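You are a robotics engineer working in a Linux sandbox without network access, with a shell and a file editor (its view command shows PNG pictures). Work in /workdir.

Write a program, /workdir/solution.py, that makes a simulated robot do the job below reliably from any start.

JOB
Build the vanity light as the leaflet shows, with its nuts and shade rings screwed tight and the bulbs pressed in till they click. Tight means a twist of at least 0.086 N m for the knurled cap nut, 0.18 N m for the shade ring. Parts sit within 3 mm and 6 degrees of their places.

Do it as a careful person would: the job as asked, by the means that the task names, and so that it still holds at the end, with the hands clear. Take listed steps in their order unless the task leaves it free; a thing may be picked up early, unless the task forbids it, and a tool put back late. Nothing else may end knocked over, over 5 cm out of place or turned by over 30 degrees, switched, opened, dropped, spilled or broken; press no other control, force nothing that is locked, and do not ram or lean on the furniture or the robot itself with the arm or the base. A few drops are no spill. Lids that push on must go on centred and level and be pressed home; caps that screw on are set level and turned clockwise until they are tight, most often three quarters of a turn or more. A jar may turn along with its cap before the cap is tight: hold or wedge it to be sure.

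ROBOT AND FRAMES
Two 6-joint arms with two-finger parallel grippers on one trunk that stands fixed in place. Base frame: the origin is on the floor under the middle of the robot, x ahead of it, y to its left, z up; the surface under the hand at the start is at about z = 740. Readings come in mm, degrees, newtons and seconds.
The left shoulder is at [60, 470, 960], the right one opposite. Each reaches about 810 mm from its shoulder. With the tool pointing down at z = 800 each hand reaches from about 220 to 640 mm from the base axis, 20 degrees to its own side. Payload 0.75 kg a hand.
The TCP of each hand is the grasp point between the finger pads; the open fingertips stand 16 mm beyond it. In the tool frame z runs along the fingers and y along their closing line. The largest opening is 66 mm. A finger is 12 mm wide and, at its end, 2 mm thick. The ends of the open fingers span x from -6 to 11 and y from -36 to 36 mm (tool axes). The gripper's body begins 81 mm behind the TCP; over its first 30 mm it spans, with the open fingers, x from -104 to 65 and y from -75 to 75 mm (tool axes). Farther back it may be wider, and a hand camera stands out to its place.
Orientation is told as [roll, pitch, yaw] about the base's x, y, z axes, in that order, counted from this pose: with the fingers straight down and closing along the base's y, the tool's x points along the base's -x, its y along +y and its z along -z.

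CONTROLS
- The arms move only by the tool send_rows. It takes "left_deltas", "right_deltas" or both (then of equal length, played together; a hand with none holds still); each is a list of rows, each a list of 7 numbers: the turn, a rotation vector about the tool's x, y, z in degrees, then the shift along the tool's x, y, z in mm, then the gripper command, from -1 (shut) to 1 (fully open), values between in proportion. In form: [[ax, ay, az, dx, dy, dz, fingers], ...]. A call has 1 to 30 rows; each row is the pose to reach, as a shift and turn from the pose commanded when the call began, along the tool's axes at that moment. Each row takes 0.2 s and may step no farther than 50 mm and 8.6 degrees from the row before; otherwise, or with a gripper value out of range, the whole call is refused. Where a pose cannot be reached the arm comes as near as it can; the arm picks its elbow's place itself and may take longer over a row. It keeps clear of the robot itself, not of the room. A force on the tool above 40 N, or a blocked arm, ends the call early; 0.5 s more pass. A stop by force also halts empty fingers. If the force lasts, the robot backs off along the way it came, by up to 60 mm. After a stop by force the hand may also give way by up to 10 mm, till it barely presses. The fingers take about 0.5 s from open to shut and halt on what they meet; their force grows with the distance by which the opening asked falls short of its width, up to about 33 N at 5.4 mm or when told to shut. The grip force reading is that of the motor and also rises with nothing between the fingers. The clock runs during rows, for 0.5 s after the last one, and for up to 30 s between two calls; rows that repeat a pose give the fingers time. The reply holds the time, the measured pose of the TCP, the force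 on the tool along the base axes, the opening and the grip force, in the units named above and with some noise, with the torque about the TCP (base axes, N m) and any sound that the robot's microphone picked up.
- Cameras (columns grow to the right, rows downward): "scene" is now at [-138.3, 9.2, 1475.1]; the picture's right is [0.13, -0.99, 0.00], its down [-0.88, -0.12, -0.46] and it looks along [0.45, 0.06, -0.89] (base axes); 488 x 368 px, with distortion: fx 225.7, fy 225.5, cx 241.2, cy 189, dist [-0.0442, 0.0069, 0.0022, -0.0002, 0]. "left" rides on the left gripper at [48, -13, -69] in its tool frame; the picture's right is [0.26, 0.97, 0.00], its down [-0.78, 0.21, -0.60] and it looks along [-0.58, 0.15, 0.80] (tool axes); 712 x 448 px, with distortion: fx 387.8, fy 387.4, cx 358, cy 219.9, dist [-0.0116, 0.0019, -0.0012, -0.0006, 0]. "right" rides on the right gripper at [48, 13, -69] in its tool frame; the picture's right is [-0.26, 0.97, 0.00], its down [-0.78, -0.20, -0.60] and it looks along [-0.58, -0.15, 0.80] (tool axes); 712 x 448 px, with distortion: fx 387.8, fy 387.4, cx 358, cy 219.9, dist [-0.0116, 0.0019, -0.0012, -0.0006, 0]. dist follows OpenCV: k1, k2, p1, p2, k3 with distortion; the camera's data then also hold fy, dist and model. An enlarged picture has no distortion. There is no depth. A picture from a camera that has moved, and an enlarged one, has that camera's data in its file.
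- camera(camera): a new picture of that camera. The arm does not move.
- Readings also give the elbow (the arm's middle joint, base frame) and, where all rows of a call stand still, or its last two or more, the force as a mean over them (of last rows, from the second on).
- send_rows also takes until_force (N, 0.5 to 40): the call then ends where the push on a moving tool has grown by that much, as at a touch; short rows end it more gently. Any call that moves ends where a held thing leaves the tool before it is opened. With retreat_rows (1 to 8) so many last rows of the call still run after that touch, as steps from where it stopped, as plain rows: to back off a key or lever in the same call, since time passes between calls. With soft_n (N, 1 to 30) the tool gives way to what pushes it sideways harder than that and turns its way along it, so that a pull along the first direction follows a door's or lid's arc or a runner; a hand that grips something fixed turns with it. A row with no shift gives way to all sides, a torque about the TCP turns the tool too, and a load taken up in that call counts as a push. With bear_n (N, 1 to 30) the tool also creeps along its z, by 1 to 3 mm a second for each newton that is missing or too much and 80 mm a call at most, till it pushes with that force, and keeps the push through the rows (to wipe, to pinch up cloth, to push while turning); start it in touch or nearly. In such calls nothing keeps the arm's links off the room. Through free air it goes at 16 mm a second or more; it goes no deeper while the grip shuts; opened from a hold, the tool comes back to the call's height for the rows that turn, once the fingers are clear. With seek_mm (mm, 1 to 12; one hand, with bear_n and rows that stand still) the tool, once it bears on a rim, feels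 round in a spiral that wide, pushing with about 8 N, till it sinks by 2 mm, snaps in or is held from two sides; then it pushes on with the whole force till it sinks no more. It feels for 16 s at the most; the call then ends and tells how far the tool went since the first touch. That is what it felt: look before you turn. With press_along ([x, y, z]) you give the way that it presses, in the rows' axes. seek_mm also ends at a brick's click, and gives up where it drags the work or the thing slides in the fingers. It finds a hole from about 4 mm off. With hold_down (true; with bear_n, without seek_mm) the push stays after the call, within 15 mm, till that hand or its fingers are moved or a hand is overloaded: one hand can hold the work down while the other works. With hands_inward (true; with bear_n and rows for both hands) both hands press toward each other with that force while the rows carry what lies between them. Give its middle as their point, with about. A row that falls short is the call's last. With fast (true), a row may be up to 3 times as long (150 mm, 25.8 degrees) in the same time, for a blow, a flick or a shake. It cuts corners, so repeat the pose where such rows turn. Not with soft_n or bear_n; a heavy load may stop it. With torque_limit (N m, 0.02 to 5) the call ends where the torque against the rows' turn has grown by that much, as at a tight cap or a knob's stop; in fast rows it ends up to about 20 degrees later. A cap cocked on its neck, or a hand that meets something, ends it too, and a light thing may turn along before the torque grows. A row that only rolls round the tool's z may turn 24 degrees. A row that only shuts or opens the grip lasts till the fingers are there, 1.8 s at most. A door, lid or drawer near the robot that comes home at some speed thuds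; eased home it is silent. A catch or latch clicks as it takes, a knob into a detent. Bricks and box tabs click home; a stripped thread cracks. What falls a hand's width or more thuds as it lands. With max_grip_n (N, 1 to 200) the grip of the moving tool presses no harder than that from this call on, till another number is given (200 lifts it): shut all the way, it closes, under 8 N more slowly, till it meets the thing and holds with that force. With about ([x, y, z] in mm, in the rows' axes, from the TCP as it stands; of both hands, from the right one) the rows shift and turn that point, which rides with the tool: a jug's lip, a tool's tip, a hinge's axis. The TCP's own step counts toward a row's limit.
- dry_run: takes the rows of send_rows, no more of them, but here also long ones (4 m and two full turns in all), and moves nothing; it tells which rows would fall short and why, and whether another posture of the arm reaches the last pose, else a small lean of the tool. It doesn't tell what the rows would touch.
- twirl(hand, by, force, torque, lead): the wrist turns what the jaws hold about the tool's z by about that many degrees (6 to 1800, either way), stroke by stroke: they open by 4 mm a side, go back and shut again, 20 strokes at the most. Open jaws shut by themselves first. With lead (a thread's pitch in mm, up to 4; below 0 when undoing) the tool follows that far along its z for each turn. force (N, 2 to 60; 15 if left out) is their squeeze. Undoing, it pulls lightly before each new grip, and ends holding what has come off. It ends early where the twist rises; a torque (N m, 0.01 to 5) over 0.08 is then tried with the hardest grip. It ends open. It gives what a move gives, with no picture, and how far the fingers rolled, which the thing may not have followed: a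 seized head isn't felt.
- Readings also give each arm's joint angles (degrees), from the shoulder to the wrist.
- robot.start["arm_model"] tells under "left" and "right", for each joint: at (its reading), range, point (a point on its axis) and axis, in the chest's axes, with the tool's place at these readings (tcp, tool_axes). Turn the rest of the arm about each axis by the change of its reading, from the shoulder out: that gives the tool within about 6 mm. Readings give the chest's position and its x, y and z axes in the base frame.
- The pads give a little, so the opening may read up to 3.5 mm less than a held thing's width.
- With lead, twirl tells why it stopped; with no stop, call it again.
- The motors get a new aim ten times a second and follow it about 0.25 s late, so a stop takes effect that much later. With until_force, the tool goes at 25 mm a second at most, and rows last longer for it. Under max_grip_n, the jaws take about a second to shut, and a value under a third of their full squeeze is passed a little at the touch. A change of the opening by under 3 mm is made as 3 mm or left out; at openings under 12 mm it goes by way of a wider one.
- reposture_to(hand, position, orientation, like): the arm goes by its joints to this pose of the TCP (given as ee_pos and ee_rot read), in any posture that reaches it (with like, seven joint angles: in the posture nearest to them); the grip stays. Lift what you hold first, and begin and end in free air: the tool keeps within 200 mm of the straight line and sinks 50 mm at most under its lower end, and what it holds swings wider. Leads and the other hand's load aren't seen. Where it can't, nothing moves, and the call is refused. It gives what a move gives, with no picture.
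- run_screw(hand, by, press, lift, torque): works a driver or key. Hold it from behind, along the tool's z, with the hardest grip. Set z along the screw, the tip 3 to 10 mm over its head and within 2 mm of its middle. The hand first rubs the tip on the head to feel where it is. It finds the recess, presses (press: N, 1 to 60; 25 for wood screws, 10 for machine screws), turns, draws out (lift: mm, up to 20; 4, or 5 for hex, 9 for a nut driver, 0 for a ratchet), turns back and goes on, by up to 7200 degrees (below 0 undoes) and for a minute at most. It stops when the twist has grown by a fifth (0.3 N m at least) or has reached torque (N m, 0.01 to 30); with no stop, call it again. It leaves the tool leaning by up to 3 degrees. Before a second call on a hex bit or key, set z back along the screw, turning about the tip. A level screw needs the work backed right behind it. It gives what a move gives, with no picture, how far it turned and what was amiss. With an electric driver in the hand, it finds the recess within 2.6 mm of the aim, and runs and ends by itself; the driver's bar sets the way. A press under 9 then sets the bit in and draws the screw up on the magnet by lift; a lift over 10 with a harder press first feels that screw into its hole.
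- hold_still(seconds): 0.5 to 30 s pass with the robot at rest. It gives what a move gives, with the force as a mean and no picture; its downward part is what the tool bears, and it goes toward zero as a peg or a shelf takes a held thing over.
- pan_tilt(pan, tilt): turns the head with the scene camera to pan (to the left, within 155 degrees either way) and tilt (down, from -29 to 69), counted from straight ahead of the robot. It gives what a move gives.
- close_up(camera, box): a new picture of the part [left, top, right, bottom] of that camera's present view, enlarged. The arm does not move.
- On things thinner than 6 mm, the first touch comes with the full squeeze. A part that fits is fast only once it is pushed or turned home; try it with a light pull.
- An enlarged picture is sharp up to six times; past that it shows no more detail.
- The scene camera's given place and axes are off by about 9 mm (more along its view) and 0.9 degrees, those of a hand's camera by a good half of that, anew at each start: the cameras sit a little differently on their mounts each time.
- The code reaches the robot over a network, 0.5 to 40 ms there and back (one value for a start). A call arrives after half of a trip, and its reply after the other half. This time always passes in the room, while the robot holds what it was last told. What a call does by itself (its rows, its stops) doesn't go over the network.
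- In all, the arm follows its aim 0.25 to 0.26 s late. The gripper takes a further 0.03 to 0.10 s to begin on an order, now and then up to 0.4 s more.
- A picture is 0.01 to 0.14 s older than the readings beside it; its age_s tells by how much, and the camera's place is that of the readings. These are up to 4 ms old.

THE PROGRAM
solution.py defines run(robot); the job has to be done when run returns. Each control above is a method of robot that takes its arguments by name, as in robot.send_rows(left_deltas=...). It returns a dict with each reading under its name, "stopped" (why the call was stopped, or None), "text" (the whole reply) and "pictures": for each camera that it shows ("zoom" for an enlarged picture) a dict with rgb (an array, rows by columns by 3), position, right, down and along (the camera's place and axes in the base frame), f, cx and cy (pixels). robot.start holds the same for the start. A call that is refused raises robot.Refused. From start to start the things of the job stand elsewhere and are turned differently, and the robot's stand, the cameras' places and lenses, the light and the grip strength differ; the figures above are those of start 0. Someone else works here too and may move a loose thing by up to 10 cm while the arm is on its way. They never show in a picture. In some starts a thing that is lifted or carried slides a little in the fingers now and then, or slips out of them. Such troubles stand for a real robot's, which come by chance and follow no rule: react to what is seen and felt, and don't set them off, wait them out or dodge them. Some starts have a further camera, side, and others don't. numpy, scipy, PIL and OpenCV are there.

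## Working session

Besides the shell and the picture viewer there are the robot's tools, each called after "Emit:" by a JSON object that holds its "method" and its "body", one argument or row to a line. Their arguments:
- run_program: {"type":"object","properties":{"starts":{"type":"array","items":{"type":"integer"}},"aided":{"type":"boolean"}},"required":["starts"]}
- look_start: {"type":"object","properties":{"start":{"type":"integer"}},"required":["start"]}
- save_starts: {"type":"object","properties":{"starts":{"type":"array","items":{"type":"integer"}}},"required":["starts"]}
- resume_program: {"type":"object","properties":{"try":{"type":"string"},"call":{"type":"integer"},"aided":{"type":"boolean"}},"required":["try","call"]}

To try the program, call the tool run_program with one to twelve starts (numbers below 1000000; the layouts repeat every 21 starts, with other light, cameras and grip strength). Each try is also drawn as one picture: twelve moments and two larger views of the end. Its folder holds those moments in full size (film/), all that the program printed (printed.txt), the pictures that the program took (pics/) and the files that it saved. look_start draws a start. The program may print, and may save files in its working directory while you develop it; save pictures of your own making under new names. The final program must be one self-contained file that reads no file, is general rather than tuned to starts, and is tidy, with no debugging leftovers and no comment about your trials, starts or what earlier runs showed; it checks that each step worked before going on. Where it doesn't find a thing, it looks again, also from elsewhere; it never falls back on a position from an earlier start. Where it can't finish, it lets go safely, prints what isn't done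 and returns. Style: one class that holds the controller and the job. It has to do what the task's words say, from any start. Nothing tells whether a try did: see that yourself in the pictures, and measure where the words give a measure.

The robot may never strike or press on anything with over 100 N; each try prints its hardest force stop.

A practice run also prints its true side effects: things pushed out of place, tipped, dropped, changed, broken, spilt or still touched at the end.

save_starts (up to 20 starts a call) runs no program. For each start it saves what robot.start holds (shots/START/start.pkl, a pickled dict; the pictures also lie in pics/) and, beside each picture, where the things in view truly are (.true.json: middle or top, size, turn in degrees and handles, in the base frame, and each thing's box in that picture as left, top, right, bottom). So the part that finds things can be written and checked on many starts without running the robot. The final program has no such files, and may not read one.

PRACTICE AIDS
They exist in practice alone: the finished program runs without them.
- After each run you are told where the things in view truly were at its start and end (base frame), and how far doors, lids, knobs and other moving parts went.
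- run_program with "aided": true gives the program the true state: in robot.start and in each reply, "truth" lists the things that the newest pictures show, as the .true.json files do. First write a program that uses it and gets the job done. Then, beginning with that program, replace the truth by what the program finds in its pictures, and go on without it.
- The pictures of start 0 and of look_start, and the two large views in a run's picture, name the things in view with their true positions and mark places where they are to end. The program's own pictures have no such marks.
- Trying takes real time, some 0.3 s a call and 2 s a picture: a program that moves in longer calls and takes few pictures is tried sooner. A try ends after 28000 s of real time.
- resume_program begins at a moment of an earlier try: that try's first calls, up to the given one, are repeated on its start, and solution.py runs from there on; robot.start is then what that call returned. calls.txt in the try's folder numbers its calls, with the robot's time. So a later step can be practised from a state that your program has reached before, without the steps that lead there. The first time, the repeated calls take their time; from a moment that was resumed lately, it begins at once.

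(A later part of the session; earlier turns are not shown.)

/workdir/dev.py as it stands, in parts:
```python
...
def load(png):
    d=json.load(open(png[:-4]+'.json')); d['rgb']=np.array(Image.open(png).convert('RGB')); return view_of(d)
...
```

```bash
cd /workdir; cat > nt.sh <<'E'
#!/bin/bash
# nt.sh run [from] [to]: compact notes
awk -v a=${2:-29} -v b=${3:-99999} '/^\[/{n=substr($1,2)+0} n>=a&&n<=b&&/^\[/' /workdir/runs/$1/notes.txt | grep -v 'KEPT\|  stock' | sed 's/  */ /g; s/\[ /[/g; s/ \]/]/g' | cut -c1-${W:-170}
E
chmod +x nt.sh; ./nt.sh 015_start1
```

```text
[31 32.9] calib 0.76 n385 chi 15 [0.86 1.96 -4.32 -0.64 -0.41 -0.94] fixture [-1.06 2.34 0.13]
[31 32.9] part 0.86 0.86 n440 [-0.35 2.19 -1.22] axis [-0. -0. 1.] z 749.4
[31 32.9] TRUE [317.0, 131.0, 760.0] tilt 0 ft [749.0, 771.0] est-true [6.8 -4.7 0.4]
[32 34.4] settle [-0.37 0.19 -1.81 0.25 0.16 0.17]
[33 35.3] gap 55.4
[34 36.6] DELIVER bar cost 0.3 0.0 lean 0 d 506 q456 [1. 62. 52.]
[36 38.6] calib 0.71 n169 chi 6 [-0.03 -3.34 2.57 0.28 -0.05 0.26] fixture [2.13 -2.65 -0.4]
[36 38.6] load 0.89 n520 [1.6 -0.03 -1.26 0.39 -0.22 -0.12] at [1.63 -0.04 21.96] gap 55.4
[36 38.6] TRUE [488.0, 155.0, 874.0] tilt 0 ft [862.0, 885.0] est-true [9.4 -6.9 -0.3]
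[37 40.4] settle [1.93 0.33 2.05 -0.23 -0.15 0.07]
[38 41.1] settle [0.75 -0.04 3.26 -0.42 0.14 0.08]
[39 41.8] settle [0.81 -1.6 4.26 -0.24 -0.24 0.06]
[40 42.5] settle [1.4 0.86 2.77 0.17 0.05 0.16]
[41 43.7] lower to 53.5: 52.2 [0.09 0.88] [-1.9, 0.8, 0.3]
[42 44.6] lower to 43.5: 49.1 [0.52 0.86] [2.4, -0.5, 17.7]
[43 49.0] STOPPED send_rows stopped in row 3 (left hand): it sank and bears again, or is held from two sides; the commanded pose is now the measured one
[43 49.0] > send_rows the left tool went since the first touch: [-1.7, 1.5, -14.7]
[43 49.0] sought 34.1 [-1. 2.07]
[46 51.3] calib 0.84 n397 chi 3 [-0.65 -0.22 1.41 0.14 0.17 0.15] fixture [-0.34 -0.24 0.03]
[46 51.3] seat 0.72 0.72 n380 [-1.66 -0.22 18.09] tilt 4.9 want 16.0
[46 51.3] TRUE [443.0, 151.0, 776.0] tilt 0 ft [765.0, 787.0] est-true [9.2 -7.4 0.]
[46 51.3] PICK nut right cost 6.3 grip 7 [384.75 -400.42 740.6] lean 35 d 460 q456 [0. 79. -5.] to -70.0
[51 56.5] fixture hidden
[51 56.5] part 0.81 0.81 n59 [-8.69 -1.72 0.75] axis [0. 0. 1.] z 741.4
[51 56.5] TRUE [376.0, -393.0, 750.0] tilt 0 ft [740.0, 759.0] est-true [0.1 -9.1 1.4]
[52 58.3] settle [-0.26 -0.4 0.87 0.16 0.21 -0.08]
[53 59.3] gap 16.4
[54 60.6] DELIVER nut cost 4.7 -70.0 lean 35 d 550 q456 [24. 34. 147.]
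[56 63.8] calib 0.82 n216 chi 1 [0.63 -3.17 1.85 -0.3 -0.71 -0.04] fixture [-1.47 -1.24 -0.29]
[56 63.8] load 0.88 n71 [-0.12 0.23 -0.03 -0.66 -0.89 -0.47] at [0.61 0.25 19.17] gap 16.4
[56 63.8] TRUE [475.0, 51.0, 833.0] tilt 0 ft [823.0, 843.0] est-true [6.9 -7.7 1.5]
[57 65.1] settle [0.52 0.16 0.47 0.15 -0.24 -0.21]
[58 66.0] lower to 43.5: 46.5 [-0.52 -69.48] [-1.9, -2.1, 5.5]
[59 67.2] lower to 40.0: 46.0 [-0.3 -68.64] [0.6, -1.8, 10.4]
[60 68.3] HITCH the nut did not go onto its post
[60 68.3] DELIVER nut cost 4.7 -70.0 lean 36 d 546 q456 [26. 32. 145.]
[62 69.6] calib 0.82 n192 chi 1 [0.34 0.14 0.14 -0.16 -0.19 0.02] fixture [0.1 0.12 -0.03]
[62 69.6] load 0.89 n76 [1.96 -0.38 1.75 1.34 11.46 0.75] at [2.57 -0.13 20.91] gap 16.4
[62 69.6] TRUE [477.0, 46.0, 836.0] tilt 2 ft [825.0, 846.0] est-true [6.7 -6.7 0.5]
[62 69.6] DELIVER nut cost 9.6 [326.59 60.76] lean 24 d 532 q456 [-22. 47. -116.]
[64 74.3] fixture hidden
[64 74.3] load 0.92 n64 [0.75 -0.83 0.61 3.32 4.03 1.43] at [3.32 -0.96 21.53] gap 16.4
[64 74.3] TRUE [319.0, 64.0, 780.0] tilt 10 ft [769.0, 792.0] est-true [8.4 -5.5 1.7]
[65 75.6] put down [3.61 2.73 3.04 0.71 -0.15 0.12]
[67 77.9] PICK nut left cost 0.1 grip 0 [330.2 63.5 749.] lean 0 d 491 q456 [1. 57. 4.] to 70.0
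[70 83.3] calib 0.69 n159 chi 4 [-1.28 0.62 -1.43 -0.03 -0.29 -0.43] fixture [-0.02 0.02 -0.12]
[70 83.3] part 0.65 0.65 n62 [-2.26 -3.43 0.87] axis [0. 0.01 1.] z 749.9
[70 83.3] TRUE [322.0, 67.0, 759.0] tilt 0 ft [749.0, 768.0] est-true [5.9 -6.9 0.9]
[71 84.7] settle [-0.26 0.89 -1.39 0.04 0.02 -0.11]
[72 85.6] gap 16.8
[73 87.0] DELIVER nut cost 0.0 70.0 lean 0 d 474 q456 [1. 60. -2.]
[75 89.0] calib 0.61 n248 chi 13 [0.01 1.27 -2.07 0.68 0.06 0.02] fixture [-0.52 0.51 0.08]
[75 89.0] load 0.79 n53 [1.56 -0.06 0.63 0.54 0.5 0.02] at [5.24 -0.05 21.51] gap 16.6
[75 89.0] TRUE [444.0, 218.0, 836.0] tilt 0 ft [826.0, 846.0] est-true [7.8 -6.5 1.5]
[76 90.2] settle [-1.06 1. -0.55 -0.01 -0.05 0.01]
[77 90.9] settle [1.43 -0.91 0.8 -0.33 -0.56 0.02]
[78 91.6] settle [0.92 -0.61 1.5 -0.34 -0.21 0.02]
[79 92.4] settle [0.68 -0.3 1.79 -0.29 -0.12 0.01]
[80 93.3] lower to 43.5: 48.4 [0.76 69.48] [1.1, -0.8, 8.5]
[81 94.5] HITCH the nut did not go onto its post
[81 94.5] DELIVER nut cost 0.1 70.0 lean 1 d 473 q456 [2. 59. -3.]
[83 95.6] calib 0.62 n256 chi 7 [-0.21 0.03 -1.72 0.56 0.17 0.04] fixture [0.1 -0.05 -0.01]
[83 95.6] load 0.82 n53 [1.62 -0.07 -0.97 0.19 6.74 -0.] at [6.86 -0.13 20.54] gap 16.6
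[83 95.6] TRUE [444.0, 220.0, 837.0] tilt 7 ft [825.0, 848.0] est-true [8.1 -7.2 2.1]
[84 97.1] settle [0.05 -0.43 -1.14 -0.17 0.04 -0.06]
[85 98.1] lower to 43.5: 44.7 [-0.59 70.] [0.4, 0.3, 9.9]
[86 99.0] lower to 40.0: 44.0 [-0.31 70.04] [-1.8, 1.6, 15.7]
[89 101.4] calib 0.74 n293 chi 7 [-0.14 -0.64 1.54 -0.1 0.12 0.51] fixture [-0.13 -0.13 0.22]
[89 101.4] seat 0.71 0.71 n60 [-0.76 0.07 45.43] tilt 0.8 want 41.0
[89 101.4] TRUE [443.0, 220.0, 801.0] tilt 0 ft [792.0, 811.0] est-true [7.6 -7.1 -1.]
[91 104.2] calib 0.77 n198 chi 8 [-1.52 -1.61 0.99 -0.24 -0.36 0.19] fixture [-0.48 -0.24 0.06]
[91 104.2] POST nut 70.0 left lean 0 d 470 q456 [2. 59. -160.]
[92 105.5] settle [-0.05 1.08 0.38 -0.05 -0.03 -0.31]
[93 106.2] settle [1.3 -1.12 2.26 -0.44 -0.18 -0.11]
[94 107.0] settle [-0.16 0.35 2.55 -0.07 0.34 -0.12]
[95 108.3] shut 17.2 [1.99 71.03 43.07] [1.0, 1.2, 5.0] 13.1
[96 112.5] stroke 0 total 325 twist 0.009 17.0 [1.63 71.77 42.16] [1.1, 0.7, -0.9]
[98 117.6] shut 16.2 [1.89 71.55 41.55] [-2.3, 3.0, 2.4] 14.4
[99 121.0] stroke 1 total 650 twist 0.050 16.0 [1.43 71.88 40.55] [3.5, 0.3, 4.7]
[101 126.3] shut 16.0 [1.48 71.66 40.05] [-2.7, 3.1, 3.5] 14.8
[102 129.7] stroke 2 total 974 twist 0.020 16.0 [0.91 72. 39.34] [0.8, 1.7, 3.2]
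[104 134.8] shut 16.8 [1.3 71.77 38.44] [3.6, -0.2, 5.2] 13.0
[105 138.9] stroke 3 total 1298 twist -0.021 16.0 [0.89 71.91 38.42] [2.1, 0.5, 3.9]
[107 144.2] shut 16.2 [1.29 71.56 38.34] [3.1, 0.6, 7.0] 14.7
[108 149.2] stroke 4 total 1622 twist 0.029 16.0 [1.12 71.8 38.44] [0.3, 0.7, 0.4]
[110 154.3] shut 16.4 [1.16 71.47 38.42] [-1.7, 2.4, 2.9] 14.2
[111 157.5] STOPPED send_rows stopped in row 9 (left hand): the torque grew by the amount asked; the commanded pose is now the measured one
[111 157.5] stroke 5 total 1805 twist -0.041 16.0 [-0.09 70.89 38.28] [1.2, -1.1, 4.3]
[112 158.7] prove 15 1 moved 0.03 lag 0.97 twist -0.011 grip 13.1
[113 159.8] prove 15 1 moved 0.76 lag 1.21 twist 0.058 grip 13.5
[114 160.9] prove 15 2 moved 2.00 lag 1.21 twist 0.039 grip 13.0
[115 162.0] prove 15 4 moved 4.28 lag 0.92 twist -0.010 grip 13.4
[116 163.2] prove 24 1 moved 0.42 lag 1.50 twist 0.041 grip 29.7
[117 164.3] prove 24 1 moved 1.33 lag 1.17 twist 0.018 grip 30.5
[118 165.4] prove 24 2 moved 2.14 lag 1.02 twist 0.009 grip 29.7
[119 166.6] prove 24 4 moved 3.98 lag 1.04 twist 0.029 grip 29.7
[120 167.7] prove 200 1 moved 0.85 lag 1.20 twist 0.009 grip 29.8
[121 168.8] prove 200 1 moved 0.87 lag 1.33 twist 0.058 grip 29.9
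[122 170.0] prove 200 2 moved 2.37 lag 0.96 twist 0.049 grip 29.9
[123 171.1] prove 200 4 moved 4.29 lag 0.67 twist 0.040 grip 29.6
[127 174.1] calib 0.86 n220 chi 4 [0.89 0.08 1.54 -0.1 0.28 -0.01] fixture [0.67 0.02 -0.02]
[127 174.1] seat 0.81 0.87 n62 [-0.47 1.02 42.76] tilt 0.7 want 38.0
[127 174.1] TRUE [443.0, 220.0, 797.0] tilt 0 ft [788.0, 807.0] est-true [7.8 -7.4 0.]
[127 174.1] PICK nut right cost 6.6 grip 8 [446.77 -208.94 749.24] lean 35 d 529 q456 [-24. 81. 135.] to -70.0
[132 179.7] fixture hidden
[132 179.7] part 0.76 0.76 n56 [-6.69 2.4 -0.89] axis [0. 0.01 1.] z 748.4
[132 179.7] TRUE [438.0, -202.0, 759.0] tilt 0 ft [749.0, 768.0] est-true [2.1 -4.5 -0.6]
[133 181.2] settle [-0.17 -0.76 0.44 -0.51 -0.16 -0.08]
[134 182.2] gap 15.8
[135 183.5] DELIVER nut cost 4.1 -70.0 lean 35 d 549 q456 [12. 31. -14.]
[137 186.6] calib 0.64 n270 chi 6 [-3.62 -0.86 -1.19 -0.01 0.06 -0.22] fixture [-0.67 -0.12 -0.11]
[137 186.6] load 0.80 n45 [-1.44 0.32 0.86 -0.96 2.47 0.66] at [3.81 0.31 19.96] gap 16.0
[137 186.6] TRUE [413.0, 50.0, 839.0] tilt 1 ft [829.0, 849.0] est-true [7.4 -6.5 0.3]
[138 187.9] settle [-0.86 -0.54 -1.65 0.15 -0.11 0.13]
[139 188.8] settle [1.12 1.71 0.6 0.9 -0.64 -0.09]
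[140 189.7] settle [-0.65 -0.76 -1.2 0.16 -0.13 -0.28]
[141 190.5] settle [0.34 0.48 -0.11 0.39 -0.54 -0.25]
[142 191.4] lower to 43.5: 45.2 [0.72 -69.49] [1.8, 1.4, 5.6]
[143 192.3] lower to 40.0: 45.2 [1.15 -68.96] [1.0, -0.6, 8.5]
[144 193.5] HITCH the nut did not go onto its post
[144 193.5] Traceback (most recent call last):
[144 193.5] real seconds 391
```

```bash
cd /workdir && ./nt.sh 015_start9 | grep -v ' prove \| settle '
```

```text
[31 32.8] calib 0.74 n418 chi 7 [-0.72 -0.8 -3.31 -0.13 -0.28 -0.65] fixture [-0.57 -0.08 -0.19]
[31 32.8] part 0.84 0.84 n478 [-1.77 0.18 1.3] axis [0.01 -0. 1.] z 750.0
[31 32.8] TRUE [377.0, 200.0, 760.0] tilt 0 ft [749.0, 771.0] est-true [2.1 4. 1.]
[33 35.8] gap 55.4
[34 37.1] DELIVER bar cost 0.3 0.0 lean 0 d 511 q456 [1. 61. 56.]
[36 39.0] calib 0.65 n199 chi 6 [-0.7 -1.78 2.31 0.24 0.1 0.26] fixture [0.98 -1. -0.17]
[36 39.0] load 0.85 n512 [-1.08 -0.06 -0.34 0.4 -0.3 -0.07] at [-1.92 -0.05 21.36] gap 55.4
[36 39.0] TRUE [540.0, 202.0, 873.0] tilt 0 ft [861.0, 885.0] est-true [3.4 5.7 0.1]
[41 44.1] lower to 53.5: 50.7 [-0.67 0.77] [2.6, -1.5, 1.5]
[42 45.0] lower to 43.5: 43.0 [0.62 0.21] [-6.0, 4.0, 0.7]
[43 46.2] lower to 15.0: 16.6 [0.21 0.2] [3.5, -0.5, 7.7]
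[46 49.2] calib 0.78 n528 chi 2 [-0.31 0.27 0.93 0.14 0.22 0.15] fixture [-0.07 -0.1 0.04]
[46 49.2] seat 0.61 0.70 n356 [-0.91 0.93 15.94] tilt 0.5 want 16.0
[46 49.2] TRUE [492.0, 201.0, 776.0] tilt 0 ft [765.0, 787.0] est-true [5. 4. 0.]
[46 49.2] PICK nut left cost 6.2 grip 6 [449.71 -65.71 748.44] lean 28 d 564 q456 [4. 39. -9.] to -70.0
[48 51.9] fixture hidden
[48 51.9] part 0.79 0.79 n55 [-3.6 -2.78 -0.42] axis [-0. 0.01 1.] z 748.0
[48 51.9] TRUE [440.0, -71.0, 759.0] tilt 0 ft [749.0, 768.0] est-true [6.1 2.6 -1.]
[50 54.2] gap 16.7
[51 55.5] DELIVER nut cost 2.1 -70.0 lean 28 d 473 q456 [-29. 37. 58.]
[53 57.9] calib 0.63 n382 chi 2 [-0.53 -0.52 -0.41 -0.07 0.33 0.01] fixture [0.21 -0.36 -0.06]
[53 57.9] load 0.75 n55 [-0.33 -0.09 0.02 0.87 1.7 -0.49] at [5.93 -0.07 21.98] gap 16.7
[53 57.9] TRUE [458.0, 167.0, 839.0] tilt 1 ft [829.0, 849.0] est-true [4.7 3.1 -0.8]
[58 62.5] lower to 43.5: 45.7 [1.01 -70.99] [-5.4, 3.5, 2.0]
[59 63.4] lower to 40.0: 41.9 [1.12 -71.2] [2.0, -0.8, 5.0]
[62 66.1] calib 0.73 n352 chi 1 [-0.62 0.21 0.26 0.07 0.21 0.01] fixture [-0.29 0.2 -0.04]
[62 66.1] seat 0.70 0.70 n54 [-0.11 0.7 43.39] tilt 0.8 want 41.0
[62 66.1] TRUE [493.0, 130.0, 801.0] tilt 0 ft [792.0, 811.0] est-true [4.6 4.9 -1.]
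[64 69.2] calib 0.81 n141 chi 6 [2.52 -0.2 0.21 -0.04 -0.31 0.03] fixture [0.76 -0.86 -0.06]
[64 69.2] POST nut -70.0 left lean 0 d 555 q456 [2. 72. -160.]
[69 74.1] shut 16.7 [-1.8 -69.58 48.07] [3.4, -4.4, -0.1] 12.9
[70 77.5] stroke 0 total 324 twist -0.010 16.7 [-0.36 -71.82 51.36] [-5.0, 1.0, -2.3]
[72 82.5] shut 16.8 [-0.41 -70.53 50.78] [-4.5, 1.4, 0.4] 13.1
[73 86.0] stroke 1 total 649 twist -0.030 16.7 [-0.76 -71.57 51.38] [-5.2, 1.0, -0.4]
[75 91.1] shut 16.8 [0.31 -72.17 52.78] [1.6, -3.5, -0.6] 11.9
[76 94.8] stroke 2 total 973 twist -0.009 16.7 [0.54 -72.26 52.62] [-0.8, -3.1, -0.6]
[78 100.0] shut 16.7 [1.31 -73.68 53.92] [5.8, -7.6, 1.2] 13.7
[79 104.7] stroke 3 total 1298 twist 0.031 14.6 [1.06 -72.36 56.11] [-0.2, -1.1, 3.4]
[81 109.9] STOPPED send_rows stopped in row 2 (left hand): the held thing left the tool; the commanded pose is now the measured one
[81 109.9] shut 0.0 [6.01 -71.86 60.15] [0.1, -1.6, -0.4] 0.1
[82 113.3] stroke 4 total 1622 twist 0.044 0.0 [4.7 -72.91 59.97] [3.1, -3.7, 1.0]
[84 119.8] shut 0.0 [5.05 -72.38 60.35] [-6.4, 5.3, 0.2] 0.0
[85 123.1] stroke 5 total 1947 twist -0.031 0.0 [5.44 -72.46 60.05] [2.3, -0.9, 1.0]
[87 128.5] shut 0.5 [4.99 -72.54 59.94] [5.1, -3.3, 0.7] 0.1
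[88 131.8] stroke 6 total 2271 twist -0.022 0.5 [5.55 -73.32 60.87] [-2.5, 1.0, -0.1]
[90 137.3] shut 0.0 [5.81 -72.06 60.05] [5.2, -3.8, 0.7] 0.1
[91 140.6] stroke 7 total 2595 twist -0.009 0.0 [6.03 -72.2 61.66] [-5.9, 5.7, -0.6]
[100 152.1] calib 0.85 n170 chi 1 [1.46 -0.52 0.6 0.07 0.03 0.05] fixture [1.17 -0.35 0.06]
[100 152.1] seat 0.79 0.86 n54 [0.8 -0.61 45.06] tilt 0.8 want 38.0
[100 152.1] TRUE [494.0, 130.0, 799.0] tilt 0 ft [790.0, 809.0] est-true [5.5 3.7 -2.]
[100 152.1] PICK nut right cost 9.5 grip 4 [554.22 -154.3 748.7] lean 20 d 516 q456 [-3. 38. 1.] to [374.93 13.79]
[105 157.9] fixture hidden
[105 157.9] part 0.83 0.83 n58 [-6.92 -13.08 -0.55] axis [-0.01 0.01 1.] z 748.1
[105 157.9] TRUE [542.0, -162.0, 759.0] tilt 0 ft [749.0, 768.0] est-true [5.2 -5.3 -0.9]
[107 160.1] gap 16.3
[108 161.4] DELIVER nut cost 8.9 [374.93 13.79] lean 20 d 508 q456 [1. 37. -9.]
[110 163.5] calib 0.50 n183 chi 10 [2.16 -11.68 -3.27 0.35 -0.83 1.75] fixture [-2.07 -6.15 -0.2]
[110 163.5] load 0.69 n50 [-0.23 0.04 -0.13 -0.14 0.85 0.04] at [6.42 0.04 20.59] gap 16.3
[110 163.5] TRUE [367.0, 18.0, 786.0] tilt 1 ft [776.0, 795.0] est-true [3.4 1.9 0.7]
[111 164.8] put down [0.12 0.41 0.53 0.02 0.01 -0.1]
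[113 167.1] PICK nut left cost 0.3 grip 2 [375.05 14.19 749.] lean 10 d 518 q456 [0. 50. 3.] to 70.0
[116 172.2] fixture hidden
[116 172.2] part 0.65 0.65 n56 [-2. -3.77 0.77] axis [-0. 0. 1.] z 749.8
[116 172.2] TRUE [371.0, 13.0, 759.0] tilt 0 ft [749.0, 768.0] est-true [2. -2.5 0.8]
[119 175.3] gap 16.7
[120 176.6] DELIVER nut cost 0.2 70.0 lean 11 d 449 q456 [-0. 44. 4.]
[122 178.9] calib 0.70 n243 chi 1 [0.34 -0.06 -0.42 0.03 0.16 -0.02] fixture [0.28 -0.08 -0.05]
[122 178.9] load 0.85 n52 [-1.98 -0.15 0.33 0.46 -0.64 -0.08] at [5.38 -0.16 23.66] gap 16.7
[122 178.9] TRUE [493.0, 268.0, 834.0] tilt 0 ft [824.0, 844.0] est-true [2.9 -2.1 1.]
[124 181.0] lower to 43.5: 43.3 [0.13 70.1] [2.0, -0.5, 5.8]
[125 181.9] lower to 40.0: 43.2 [0.27 70.13] [-3.3, 2.0, 11.4]
[128 185.4] calib 0.71 n284 chi 1 [0.04 -0.55 0.16 0.09 0.17 0.06] fixture [0.1 -0.27 0.01]
[128 185.4] seat 0.72 0.72 n56 [-0.6 0.18 43.97] tilt 0.5 want 41.0
[128 185.4] TRUE [493.0, 270.0, 801.0] tilt 0 ft [792.0, 811.0] est-true [3.7 -2.8 -1.]
[130 188.2] calib 0.79 n221 chi 3 [0.52 1.25 -0.09 -0.08 -0.06 0.03] fixture [-0.1 0.46 -0.04]
[130 188.2] POST nut 70.0 left lean 0 d 483 q456 [1. 59. -160.]
[132 190.8] shut 16.7 [-1.23 68.61 45.79] [1.6, -0.7, 6.9] 15.0
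[133 195.3] stroke 0 total 324 twist 0.011 16.2 [-0.53 67.93 44.49] [-0.7, 1.7, 8.4]
[134 199.8] > send_rows heard: thud, thud, thud
[135 201.4] shut 16.2 [-2.27 70.03 40.96] [0.6, 0.2, 6.5] 14.7
[136 205.5] stroke 1 total 648 twist -0.031 16.2 [-3.31 68.54 40.34] [-5.6, 3.4, 10.0]
[138 211.4] shut 16.5 [-2.79 69.77 39.54] [1.7, 0.0, 4.1] 14.6
[139 214.7] stroke 2 total 973 twist 0.050 16.2 [-2.96 68.31 38.66] [-0.6, 0.1, 8.0]
[141 220.6] shut 16.5 [-2.68 69.59 37.94] [-4.4, 3.4, 1.9] 14.8
[142 225.1] stroke 3 total 1297 twist 0.110 16.2 [-2.54 68.24 37.76] [-1.0, 0.3, 6.7]
[144 231.0] shut 16.7 [-2.15 68.84 37.67] [-4.1, 2.1, 3.4] 12.7
[145 236.3] stroke 4 total 1621 twist 0.052 16.0 [-2. 68.02 37.67] [1.5, 0.6, 1.5]
[147 241.6] shut 16.5 [-2.87 69.36 37.76] [1.4, 0.4, 3.8] 12.8
[148 247.4] stroke 5 total 1945 twist 0.120 16.2 [-2.6 68.32 37.67] [3.0, -0.3, 6.6]
[150 253.4] shut 16.7 [-2.11 68.6 37.89] [3.1, -2.8, 4.2] 12.2
[151 258.6] STOPPED send_rows stopped in row 13 (left hand): the torque grew by the amount asked; the commanded pose is now the measured one
[151 258.6] stroke 6 total 2209 twist -0.089 16.2 [-1.06 67.57 37.87] [0.9, -0.1, 0.6]
[167 275.2] calib 0.81 n243 chi 1 [-1.58 0.57 0.27 -0.15 -0.09 0.33] fixture [-1.2 0.57 0.28]
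[167 275.2] seat 0.65 0.68 n59 [0.06 0.23 38.34] tilt 0.5 want 38.0
[167 275.2] TRUE [492.0, 270.0, 796.0] tilt 0 ft [787.0, 806.0] est-true [3.1 -1.8 1.]
[167 275.2] PICK cup left cost 1.9 grip 4 [371.97 -63.62 749.11] lean 20 d 545 q456 [1. 45. -2.] to -140.0
[170 278.3] fixture hidden
[170 278.3] part 0.77 0.77 n234 [-7.2 -6.65 -0.03] axis [0.01 0.01 1.] z 749.1
[170 278.3] TRUE [363.0, -67.0, 758.0] tilt 0 ft [749.0, 767.0] est-true [1.8 -3.2 -0.2]
[172 281.1] gap 52.0
[173 282.4] DELIVER cup cost 0.8 -140.0 lean 20 d 529 q456 [-3. 46. 7.]
[175 284.3] calib 0.81 n174 chi 3 [-1.27 -0.43 -0.68 -0.02 0.31 -0.01] fixture [-0.18 0.12 -0.16]
[175 284.3] load 0.73 n293 [-0.94 0.36 0.14 -0.53 -0.1 0.19] at [3.93 0.37 23.84] gap 52.0
[175 284.3] TRUE [497.0, 60.0, 867.0] tilt 1 ft [858.0, 876.0] est-true [3. -2.3 0.3]
[177 286.5] lower to 74.0: 74.8 [0.29 -140.1] [2.4, -2.1, 1.7]
[178 287.5] lower to 64.0: 65.7 [0.54 -139.9] [0.9, -0.1, 4.2]
[179 288.6] lower to 37.0: 38.3 [-0.02 -140.26] [1.6, -0.6, 5.9]
[182 291.7] calib 0.74 n220 chi 1 [-0.24 -0.04 0.79 0.14 0.17 0.13] fixture [0.03 -0.02 -0.01]
[182 291.7] seat 0.63 0.66 n146 [-0.2 -0.54 38.12] tilt 0.8 want 38.0
[182 291.7] TRUE [493.0, 60.0, 796.0] tilt 0 ft [787.0, 805.0] est-true [3.7 -1.7 -0.2]
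[182 291.7] PICK cup right cost 8.7 grip 2 [469.05 -160.46 748.29] lean 10 d 477 q456 [-1. 42. -9.] to [375.14 1.9]
[186 297.1] fixture hidden
[186 297.1] part 0.85 0.85 n200 [-9.36 -2.96 3.26] axis [-0.01 -0.01 1.] z 751.5
[186 297.1] TRUE [457.0, -166.0, 758.0] tilt 0 ft [749.0, 767.0] est-true [2.6 2.5 2.3]
[188 299.8] gap 52.4
[189 301.1] DELIVER cup cost 8.5 [375.14 1.9] lean 10 d 532 q456 [-3. 52. 1.]
[191 302.7] fixture hidden
[191 302.7] load 0.66 n319 [-0.98 -0.16 0.07 0.52 0.42 -0.1] at [6.69 -0.18 23.6] gap 52.4
[191 302.7] TRUE [373.0, 0.0, 778.0] tilt 1 ft [768.0, 787.0] est-true [2.2 2.1 1.7]
[192 304.0] put down [-0.24 0.94 2.06 -0.07 -0.04 0.28]
[194 306.0] PICK cup left cost 0.3 grip 2 [374.9 2.84 749.] lean 10 d 527 q456 [0. 53. 1.] to 140.0
[197 311.3] fixture hidden
[197 311.3] part 0.80 0.80 n234 [0.11 -4.76 0.4] axis [-0.01 0.01 1.] z 749.4
[197 311.3] TRUE [372.0, 1.0, 758.0] tilt 0 ft [749.0, 767.0] est-true [3. -2.8 0.1]
[199 314.2] gap 51.9
[200 315.6] DELIVER cup cost 0.2 140.0 lean 10 d 425 q456 [-0. 41. 2.]
[202 318.1] calib 0.75 n332 chi 1 [0.33 -0.13 0.03 0.21 -0.11 0.06] fixture [0.14 -0.05 -0.02]
[202 318.1] load 0.71 n312 [-1.22 0.12 0.18 0.07 0.25 -0.05] at [7.96 0.15 25.44] gap 51.7
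[202 318.1] TRUE [493.0, 294.0, 868.0] tilt 1 ft [858.0, 877.0] est-true [2.9 -1.9 -0.2]
[207 322.6] lower to 74.0: 75.6 [1.05 139.69] [-5.2, 0.6, 2.2]
[208 323.5] lower to 64.0: 64.6 [0.3 139.96] [-0.7, 0.6, 2.6]
[209 324.7] lower to 37.0: 38.3 [0.3 139.71] [0.6, 1.6, 8.5]
[212 327.8] calib 0.75 n205 chi 1 [0.08 -0.03 0.45 0.17 -0.01 0.11] fixture [0.08 0.01 0.04]
[212 327.8] seat 0.59 0.65 n137 [-0.03 -0.62 38.42] tilt 1.1 want 38.0
[212 327.8] TRUE [491.0, 340.0, 796.0] tilt 0 ft [787.0, 805.0] est-true [3.8 -1.8 -0.2]
[212 327.8] PICK cup left cost 8.7 grip 8 [336.13 -163.51 747.32] lean 36 d 566 q456 [9. 32. 17.] to 0.0
[214 330.8] fixture hidden
[214 330.8] part 0.76 0.76 n223 [-4.24 -6.09 -0.23] axis [-0.32 0.01 0.95] z 747.1
[214 330.8] TRUE [326.0, -166.0, 756.0] tilt 19 ft [735.0, 776.0] est-true [3.1 -3.5 -0.6]
[218 335.0] gap 52.5
[219 336.5] DELIVER cup cost 3.4 0.0 lean 37 d 520 q456 [-36. 74. 114.]
[221 339.5] calib 0.76 n195 chi 1 [0.23 0.77 -0.01 -0.13 -0.11 -0.05] fixture [-0.13 0.26 0.04]
[221 339.5] load 0.76 n273 [-0.4 0.1 -0.04 -0.38 0.5 0.26] at [14.4 -0. 25.01] gap 52.7
[221 339.5] TRUE [490.0, 202.0, 865.0] tilt 1 ft [855.0, 874.0] est-true [3.1 -2. -0.]
[226 343.9] lower to 74.0: 73.6 [0.69 -1.27] [-9.8, 2.9, 1.1]
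[227 344.9] lower to 64.0: 64.2 [0.95 -1.12] [3.1, -1.2, 2.2]
[228 346.0] lower to 37.0: 39.8 [0.67 -1.32] [1.6, -1.9, 2.2]
[231 348.0] calib 0.80 n313 chi 3 [-0.07 1.15 0.38 -0.01 -0.3 -0.08] fixture [-0.31 0.76 0.02]
[231 348.0] seat 0.60 0.64 n143 [-0.91 -0.6 38.14] tilt 0.7 want 38.0
[231 348.0] TRUE [492.0, 201.0, 796.0] tilt 0 ft [787.0, 805.0] est-true [3.4 -1.7 -0.2]
[231 348.0] PICK gasket left cost 0.3 grip 2 [621.87 414.1 756.98] lean 10 d 532 q456 [0. 53. 3.] to 140.0
[233 350.2] fixture hidden
[233 350.2] part 0.79 0.79 n196 [2.66 -10.65 1.5] axis [-0. -0. 1.] z 758.5
[233 350.2] TRUE [623.0, 405.0, 759.0] tilt 0 ft [757.0, 761.0] est-true [1.5 -1.6 1.5]
[235 352.6] gap 49.5
[236 354.7] STOPPED send_rows stopped in row 4 (left hand): the held thing left the tool; the commanded pose is now the measured one
[236 354.7] HITCH the gasket slipped out of the fingers
[236 354.7] PICK gasket left cost 1.3 grip 4 [625.67 334.16 756.66] lean 19 d 514 q456 [3. 39. -7.] to 0.0
[239 356.5] fixture hidden
[239 356.5] part 0.80 0.80 n199 [-1.15 -10.85 1.01] axis [-0. -0. 1.] z 757.7
[239 356.5] TRUE [623.0, 325.0, 759.0] tilt 0 ft [757.0, 761.0] est-true [1.5 -1.7 0.7]
[242 359.9] gap 49.6
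[243 361.6] STOPPED send_rows stopped in row 4 (left hand): the held thing left the tool; the commanded pose is now the measured one
[243 361.6] HITCH the gasket slipped out of the fingers
[243 361.6] PICK gasket left cost 1.3 grip 4 [624.69 254.57 756.68] lean 20 d 536 q456 [1. 43. -3.] to 0.0
[246 363.4] fixture hidden
[246 363.4] part 0.82 0.82 n196 [-0.45 -11.02 0.58] axis [0. -0. 1.] z 757.3
[246 363.4] TRUE [623.0, 245.0, 759.0] tilt 0 ft [757.0, 761.0] est-true [1.2 -1.5 0.3]
[250 367.0] gap 49.5
[251 369.0] STOPPED send_rows stopped in row 4 (left hand): the held thing left the tool; the commanded pose is now the measured one
[251 369.0] HITCH the gasket slipped out of the fingers
[251 369.0] Traceback (most recent call last):
[251 369.0] real seconds 708
```

View /workdir/runs/015_start9/film.png

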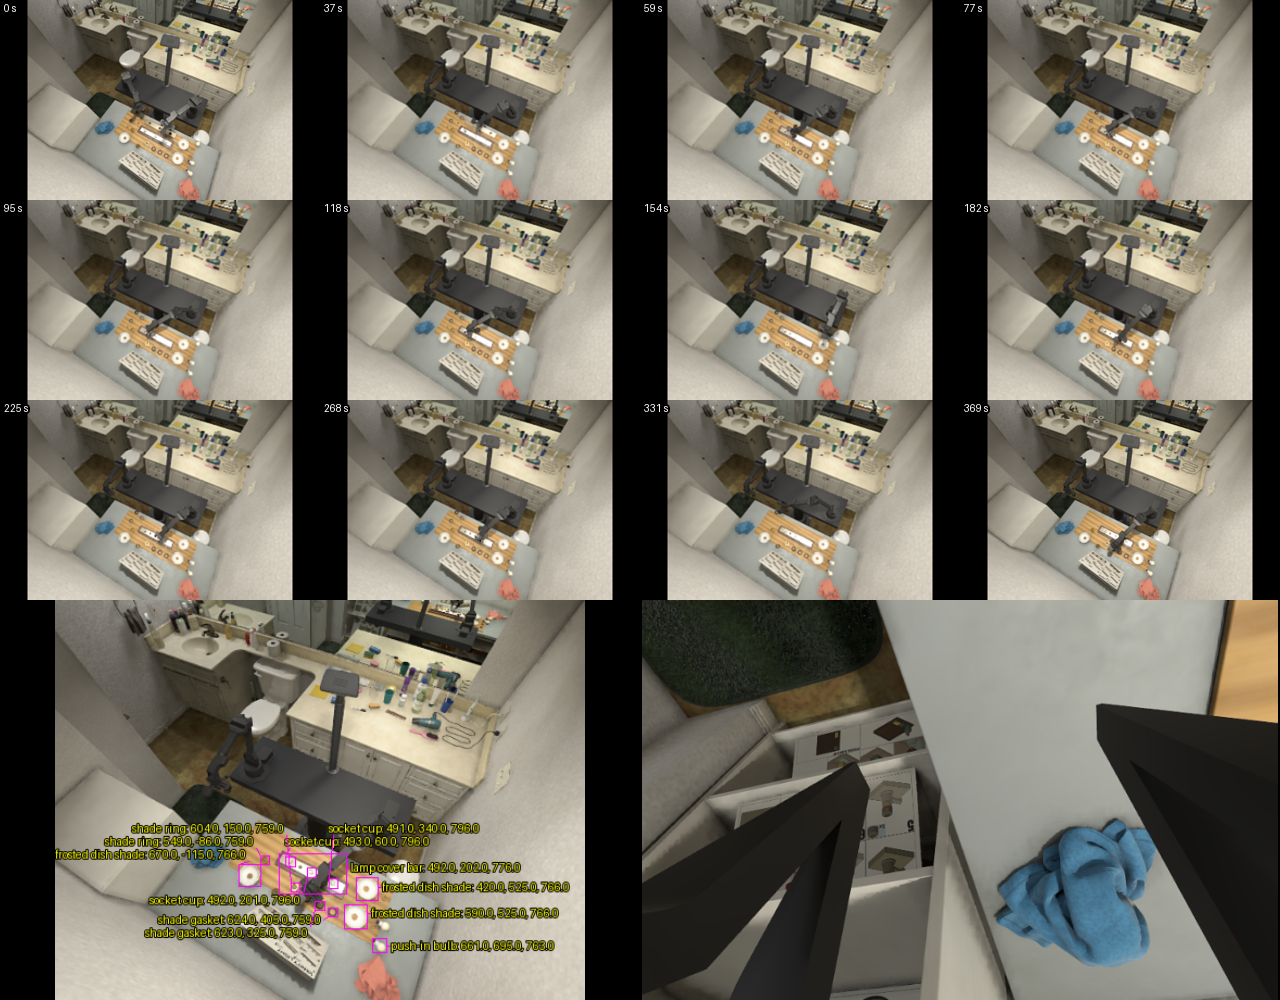

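```bash
cd /workdir && ls runs/015_start9/film runs/015_start9 | head -40 | tr '\n' ' '; python3 - <<'E'
from PIL import Image
import glob,numpy as np
from rp import grid,save
fs=sorted(glob.glob('runs/015_start9/film/*'))
print([Image.open(f).size for f in fs][:3])
import pickle
s,log=pickle.load(open('runs/015_start9/log.pkl','rb'))
last={}
for i,l in enumerate([(0,0,s)]+log):
    for t in l[2].get('truth',[]):
        if 'bulb' in t['name']:
            k=tuple(np.round(np.array(t['centre'][:2])/60)); v=(t['centre'],t['tilt'],t['yaw'])
            if last.get(k)!=v: print(i,l[2].get('time_s'),v); last[k]=v
E
```

```text
runs/015_start9: calls.txt film film.png log.pkl notes.txt pics printed.txt solution.py state_100.pkl state_108.pkl state_113.pkl state_120.pkl state_128.pkl state_167.pkl state_173.pkl state_182.pkl state_189.pkl state_194.pkl state_200.pkl state_212.pkl state_219.pkl state_231.pkl state_236.pkl state_243.pkl state_28.pkl state_34.pkl state_46.pkl state_51.pkl state_62.pkl  runs/015_start9/film: 00_0s.png 01_37s.png 02_59s.png 03_77s.png 04_95s.png 05_118s.png 06_154s.png 07_182s.png [(640, 400), (640, 400), (640, 400)]
0 0.0 ([661.0, 695.0, 763.0], 91, 36.0)
0 0.0 ([330.0, 682.0, 765.0], 64, 153.0)
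39 42.2 ([661.0, 695.0, 763.0], 91, 37.0)
39 42.2 ([330.0, 682.0, 765.0], 64, 152.0)
41 44.1 ([661.0, 695.0, 763.0], 91, 38.0)
59 63.4 ([661.0, 695.0, 763.0], 91, 39.0)
69 74.1 ([661.0, 695.0, 763.0], 91, 38.0)
70 77.5 ([661.0, 695.0, 763.0], 91, 36.0)
70 77.5 ([330.0, 682.0, 765.0], 64, 151.0)
71 81.2 ([661.0, 695.0, 763.0], 91, 35.0)
73 86.0 ([661.0, 695.0, 763.0], 91, 33.0)
73 86.0 ([330.0, 682.0, 765.0], 64, 150.0)
74 89.8 ([661.0, 695.0, 763.0], 91, 32.0)
76 94.8 ([661.0, 695.0, 763.0], 91, 29.0)
77 98.5 ([330.0, 682.0, 765.0], 64, 149.0)
79 104.7 ([661.0, 695.0, 763.0], 91, 23.0)
79 104.7 ([330.0, 682.0, 765.0], 64, 148.0)
81 109.9 ([661.0, 695.0, 763.0], 91, 22.0)
88 131.8 ([330.0, 682.0, 765.0], 64, 147.0)
125 181.9 ([661.0, 695.0, 763.0], 91, 21.0)
125 181.9 ([330.0, 683.0, 765.0], 64, 147.0)
126 184.1 ([661.0, 695.0, 763.0], 91, 20.0)
126 184.1 ([330.0, 683.0, 765.0], 64, 146.0)
133 195.3 ([661.0, 695.0, 763.0], 91, 19.0)
133 195.3 ([339.0, 719.0, 759.0], 76, 84.0)
134 199.8 ([661.0, 695.0, 763.0], 91, 18.0)
134 199.8 ([351.0, 872.0, 19.0], 76, 72.0)
136 205.5 ([661.0, 695.0, 763.0], 91, 20.0)
137 210.0 ([661.0, 695.0, 763.0], 91, 19.0)
142 225.1 ([661.0, 695.0, 763.0], 91, 20.0)
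143 229.7 ([661.0, 695.0, 763.0], 91, 19.0)
145 236.3 ([661.0, 695.0, 763.0], 91, 20.0)
148 247.4 ([661.0, 695.0, 763.0], 91, 22.0)
151 258.6 ([661.0, 695.0, 763.0], 91, 26.0)
210 326.4 ([661.0, 695.0, 763.0], 91, 25.0)
226 343.9 ([661.0, 695.0, 763.0], 91, 26.0)
242 359.9 ([661.0, 695.0, 763.0], 91, 25.0)
251 369.0 ([661.0, 695.0, 763.0], 91, 26.0)
```

```bash
cd /workdir && cat > lg.py <<'E'
"""lg.py run from to [arm]: log listing"""
import pickle,sys,numpy as np
np.set_printoptions(precision=2,suppress=True,linewidth=220)
s,log=pickle.load(open(f'runs/{sys.argv[1]}/log.pkl','rb')); a=sys.argv[4] if len(sys.argv)>4 else 'left'
base=int(open(f'runs/{sys.argv[1]}/notes.txt').readline().split()[0][1:]) if 'RESUME=' in open(f'runs/{sys.argv[1]}/solution.py').read() else 0
for i,(n,k,r,st) in enumerate(log,1+base):
    if int(sys.argv[2])<=i<=int(sys.argv[3]) and 'time_s' in r:
        rows=k.get(a+'_deltas'); q=np.delete(r[a+'_joint angles'],2)
        print(i,r['time_s'],len(rows) if rows else n,np.array(rows[-1]).round(1) if rows else '',r[a+'_ee_pos'],r[a+'_ee_rot'],'q',q,'g',r[a+'_finger_gap'],r[a+'_grasp_force'],'F',r[a+'_force'],r[a+'_ft_torque'],(r['stopped'] or '')[:12])
E
python3 lg.py 015_start9 64 83 | sed 's/  */ /g; s/, /,/g'; python3 lg.py 015_start9 234 237 | sed 's/  */ /g; s/, /,/g';  python3 lg.py 015_start9 250 251 | sed 's/  */ /g; s/, /,/g'; ./nt.sh 015_start9 151 166 | grep prove
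```

```text
65 70.5 3 [-0. -0.3 0.2 -0.7 1.3 45.8 -0.2] [492.5,132.2,811.4] [-1.1,-1.3,121.2] q [ 38.5 49.8 59.1 -1.5 71.9 160.1] g 26.5 0.0 F [2.8,-0.8,2.9] [0.11,0.18,0.02] 
66 71.3 1 [ 0.4 0.5 0.1 1.7 -1.3 -0. -0.2] [492.7,133.0,808.0] [-1.3,-1.6,121.1] q [ 38.5 50.2 59.1 -1.8 71.7 160.2] g 26.5 0.1 F [-1.7,2.9,2.1] [0.11,0.18,-0.01] 
67 72.1 1 [ 0.4 2.9 -0.1 5.7 -3.7 -28.4 -0.2] [493.0,131.2,812.7] [-1.3,-0.7,121.2] q [ 38.6 49.5 59.5 -1.6 71.2 160.2] g 26.5 0.2 F [7.6,-5.9,-3.5] [-0.08,-0.11,0.03] 
68 72.8 1 [ 0.7 -0.4 0.3 -1.3 -2.6 -0. -0.2] [494.4,133.3,813.0] [-1.4,-0.9,120.7] q [ 38.4 49.4 59.5 -1.7 71.4 159.6] g 26.5 0.1 F [1.2,-1.2,-4.3] [-0.23,-0.13,0.03] 
69 74.1 2 [ 0. 0. 0. 0. 0. 1.5 -1. ] [492.7,132.3,813.4] [-1.4,-1.0,120.5] q [ 38.6 49.4 59.5 -1.7 71.5 159.6] g 16.7 12.9 F [3.4,-4.4,-0.1] [0.07,0.23,0.06] 
70 77.5 14 [ 0. 0. 324.7 0. 0. 0. -1. ] [494.0,130.7,816.7] [-1.9,0.4,156.4] q [ 38.7 49.3 59. -2. 71.8 -164.2] g 16.7 13.0 F [-5.0,1.0,-2.3] [-0.03,-0.07,-0.01] 
71 81.2 15 [ 0. 0. -325. 0. 0. 0. -0.2] [496.6,134.1,815.8] [-2.0,-0.7,120.0] q [ 38.3 49.2 59.3 -2.2 71.3 159. ] g 26.7 0.0 F [3.1,-2.1,-2.6] [-0.1,-0.07,0.03] 
72 82.5 2 [ 0. 0. 0. 0. 0. 1.5 -1. ] [494.0,131.4,816.1] [-1.6,-0.7,120.7] q [ 38.6 49.2 59.3 -1.8 71.6 159.8] g 16.8 13.1 F [-4.5,1.4,0.4] [-0.01,-0.02,-0.03] 
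73 86.0 14 [ 0. 0. 325. 0. 0. 0. -1.] [493.6,131.0,816.7] [-1.7,0.4,155.8] q [ 38.7 49.1 59.3 -1.9 71.5 -164.9] g 16.7 12.9 F [-5.2,1.0,-0.4] [-0.05,-0.05,-0.03] 
74 89.8 15 [ 0. 0. -325. 0. 0. 0. -0.2] [497.7,132.8,817.9] [-2.1,-0.2,120.4] q [ 38.4 49. 59.2 -2.2 71.1 159.3] g 26.7 0.3 F [1.4,-1.4,-2.7] [-0.16,-0.1,0.03] 
75 91.1 2 [ 0. 0. 0. 0. 0. 1.5 -1. ] [494.6,129.8,818.1] [-1.9,-0.3,120.9] q [ 38.7 49. 59.2 -1.9 71.3 160.2] g 16.8 11.9 F [1.6,-3.5,-0.6] [0.01,0.16,0.02] 
76 94.8 14 [ 0. 0. 325. 0. 0. 0. -1.] [494.8,130.4,817.9] [-1.5,0.8,156.6] q [ 38.6 49. 59.4 -1.8 71.2 -164.2] g 16.7 15.0 F [-0.8,-3.1,-0.6] [0.16,0.2,-0.01] 
77 98.5 15 [ 0. 0. -325. 0. 0. 0. -0.2] [498.4,131.8,819.8] [-2.2,0.1,120.3] q [ 38.4 48.9 59.1 -2.1 71.1 159.3] g 26.5 0.0 F [5.5,-4.3,-0.5] [0.23,0.16,-0.02] 
78 100.0 2 [ 0. 0. 0. 0. 0. 0.5 -1. ] [495.5,128.4,819.2] [-1.9,0.2,120.7] q [ 38.8 48.9 59.2 -1.8 71. 159.9] g 16.7 13.7 F [5.8,-7.6,1.2] [0.23,0.09,-0.01] 
79 104.7 14 [ 0. 0. 325. 0. 0. 0. -1.] [495.3,130.3,821.4] [-1.6,0.9,156.2] q [ 38.6 48.7 59.1 -1.9 71.6 -164.6] g 14.6 14.1 F [-0.2,-1.1,3.4] [0.17,0.28,0.03] 
80 108.2 15 [ 0. 0. -325. 0. 0. 0. -0.2] [499.0,131.4,821.4] [-2.2,0.4,120.3] q [ 38.3 48.7 59.1 -2. 71. 159.2] g 26.5 0.1 F [6.2,-4.9,-0.1] [0.12,0.18,0.01] 
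81 109.9 2 [ 0. 0. 0. 0. 0. 0. -1.] [500.0,130.3,825.4] [-2.3,0.8,121.0] q [ 38.3 48.4 59. -1.9 71. 159.9] g 0.0 0.1 F [0.1,-1.6,-0.4] [0.01,0.08,0.0] stopped in r
82 113.3 14 [ 0. 0. 325. 0. 0. 0. -1.] [498.7,129.9,825.2] [-1.3,1.8,156.7] q [ 38.4 48.4 59. -1.9 71.2 -164.3] g 0.0 0.1 F [3.1,-3.7,1.0] [0.09,0.24,0.04] 
83 117.8 15 [ 0. 0. -325. 0. 0. 0. -0.2] [498.9,130.1,825.4] [-2.2,0.6,120.2] q [ 38.4 48.4 58.9 -1.9 71.2 159.2] g 27.0 0.1 F [-2.7,2.7,1.0] [0.08,0.04,-0.03] 
234 351.7 4 [ 0.1 1.7 0.5 3.6 -15.9 81.7 0.9] [620.5,405.4,770.7] [0.6,-8.7,-8.5] q [ 6.7 50. 67.6 -0.4 53.7 -1.6] g 62.7 0.0 F [-10.2,1.6,2.2] [-0.01,0.28,0.01] 
235 352.6 1 [0. 0. 0. 0. 0. 0. 0.3] [622.0,404.7,770.4] [0.7,-8.9,-8.5] q [ 6.8 50.3 67.2 -0.6 53.7 -1.4] g 49.5 30.6 F [-9.9,2.5,2.8] [-0.05,0.0,-0.02] 
236 354.7 4 [ -0.2 -2.4 -0.2 -14.3 1.2 -47. 0.3] [622.6,403.7,794.7] [0.8,-9.4,-8.6] q [ 6.9 47.7 67.2 -0.6 55.8 -1.4] g 43.0 0.0 F [5.2,-0.8,0.5] [0.02,0.26,0.02] stopped in r
237 355.7 2 [ 0.5 -10.7 -0. -9.2 -56.8 -62. 0.9] [611.3,348.4,842.3] [0.4,-18.1,-8.6] q [13.1 38. 77.2 -2.5 46.9 5.9] g 63.1 0.1 F [11.5,-2.1,-2.0] [0.0,0.15,0.02] 
250 367.0 1 [0. 0. 0. 0. 0. 0. 0.3] [618.3,244.1,770.1] [-0.3,-18.1,-18.0] q [22.3 52.2 65. -1.4 44.9 5. ] g 49.5 30.6 F [-1.1,0.1,1.6] [0.11,0.2,-0.01] 
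251 369.0 4 [ 0.1 -2.6 -0.1 -24.9 -0.8 -47.9 0.3] [620.0,244.2,795.0] [-0.3,-18.0,-18.3] q [22.2 50. 64. -1.3 48. 4.6] g 43.0 0.0 F [4.9,-2.4,0.8] [0.13,0.22,0.01] stopped in r
[152 259.7] prove 15 1 moved -0.20 lag 1.20 twist 0.071 grip 13.8
[153 260.8] prove 15 1 moved 1.18 lag 1.03 twist 0.068 grip 13.7
[154 261.9] prove 15 2 moved 1.88 lag 1.15 twist 0.162 grip 13.7
[155 263.1] prove 15 4 moved 3.99 lag 1.16 twist 0.108 grip 14.5
[156 264.2] prove 24 1 moved 0.78 lag 1.38 twist 0.172 grip 29.6
[157 265.3] prove 24 1 moved 1.09 lag 1.28 twist 0.212 grip 29.8
[158 266.4] prove 24 2 moved 1.56 lag 1.72 twist 0.212 grip 30.5
[159 267.6] prove 24 4 moved 5.00 lag 0.72 twist 0.058 grip 30.0
[160 268.7] prove 200 1 moved 0.49 lag 1.23 twist 0.142 grip 30.0
[161 269.8] prove 200 1 moved 0.88 lag 1.35 twist 0.143 grip 30.2
[162 270.9] prove 200 2 moved 2.55 lag 0.79 twist 0.098 grip 29.4
[163 272.1] prove 200 4 moved 3.14 lag 1.65 twist 0.133 grip 30.3
```

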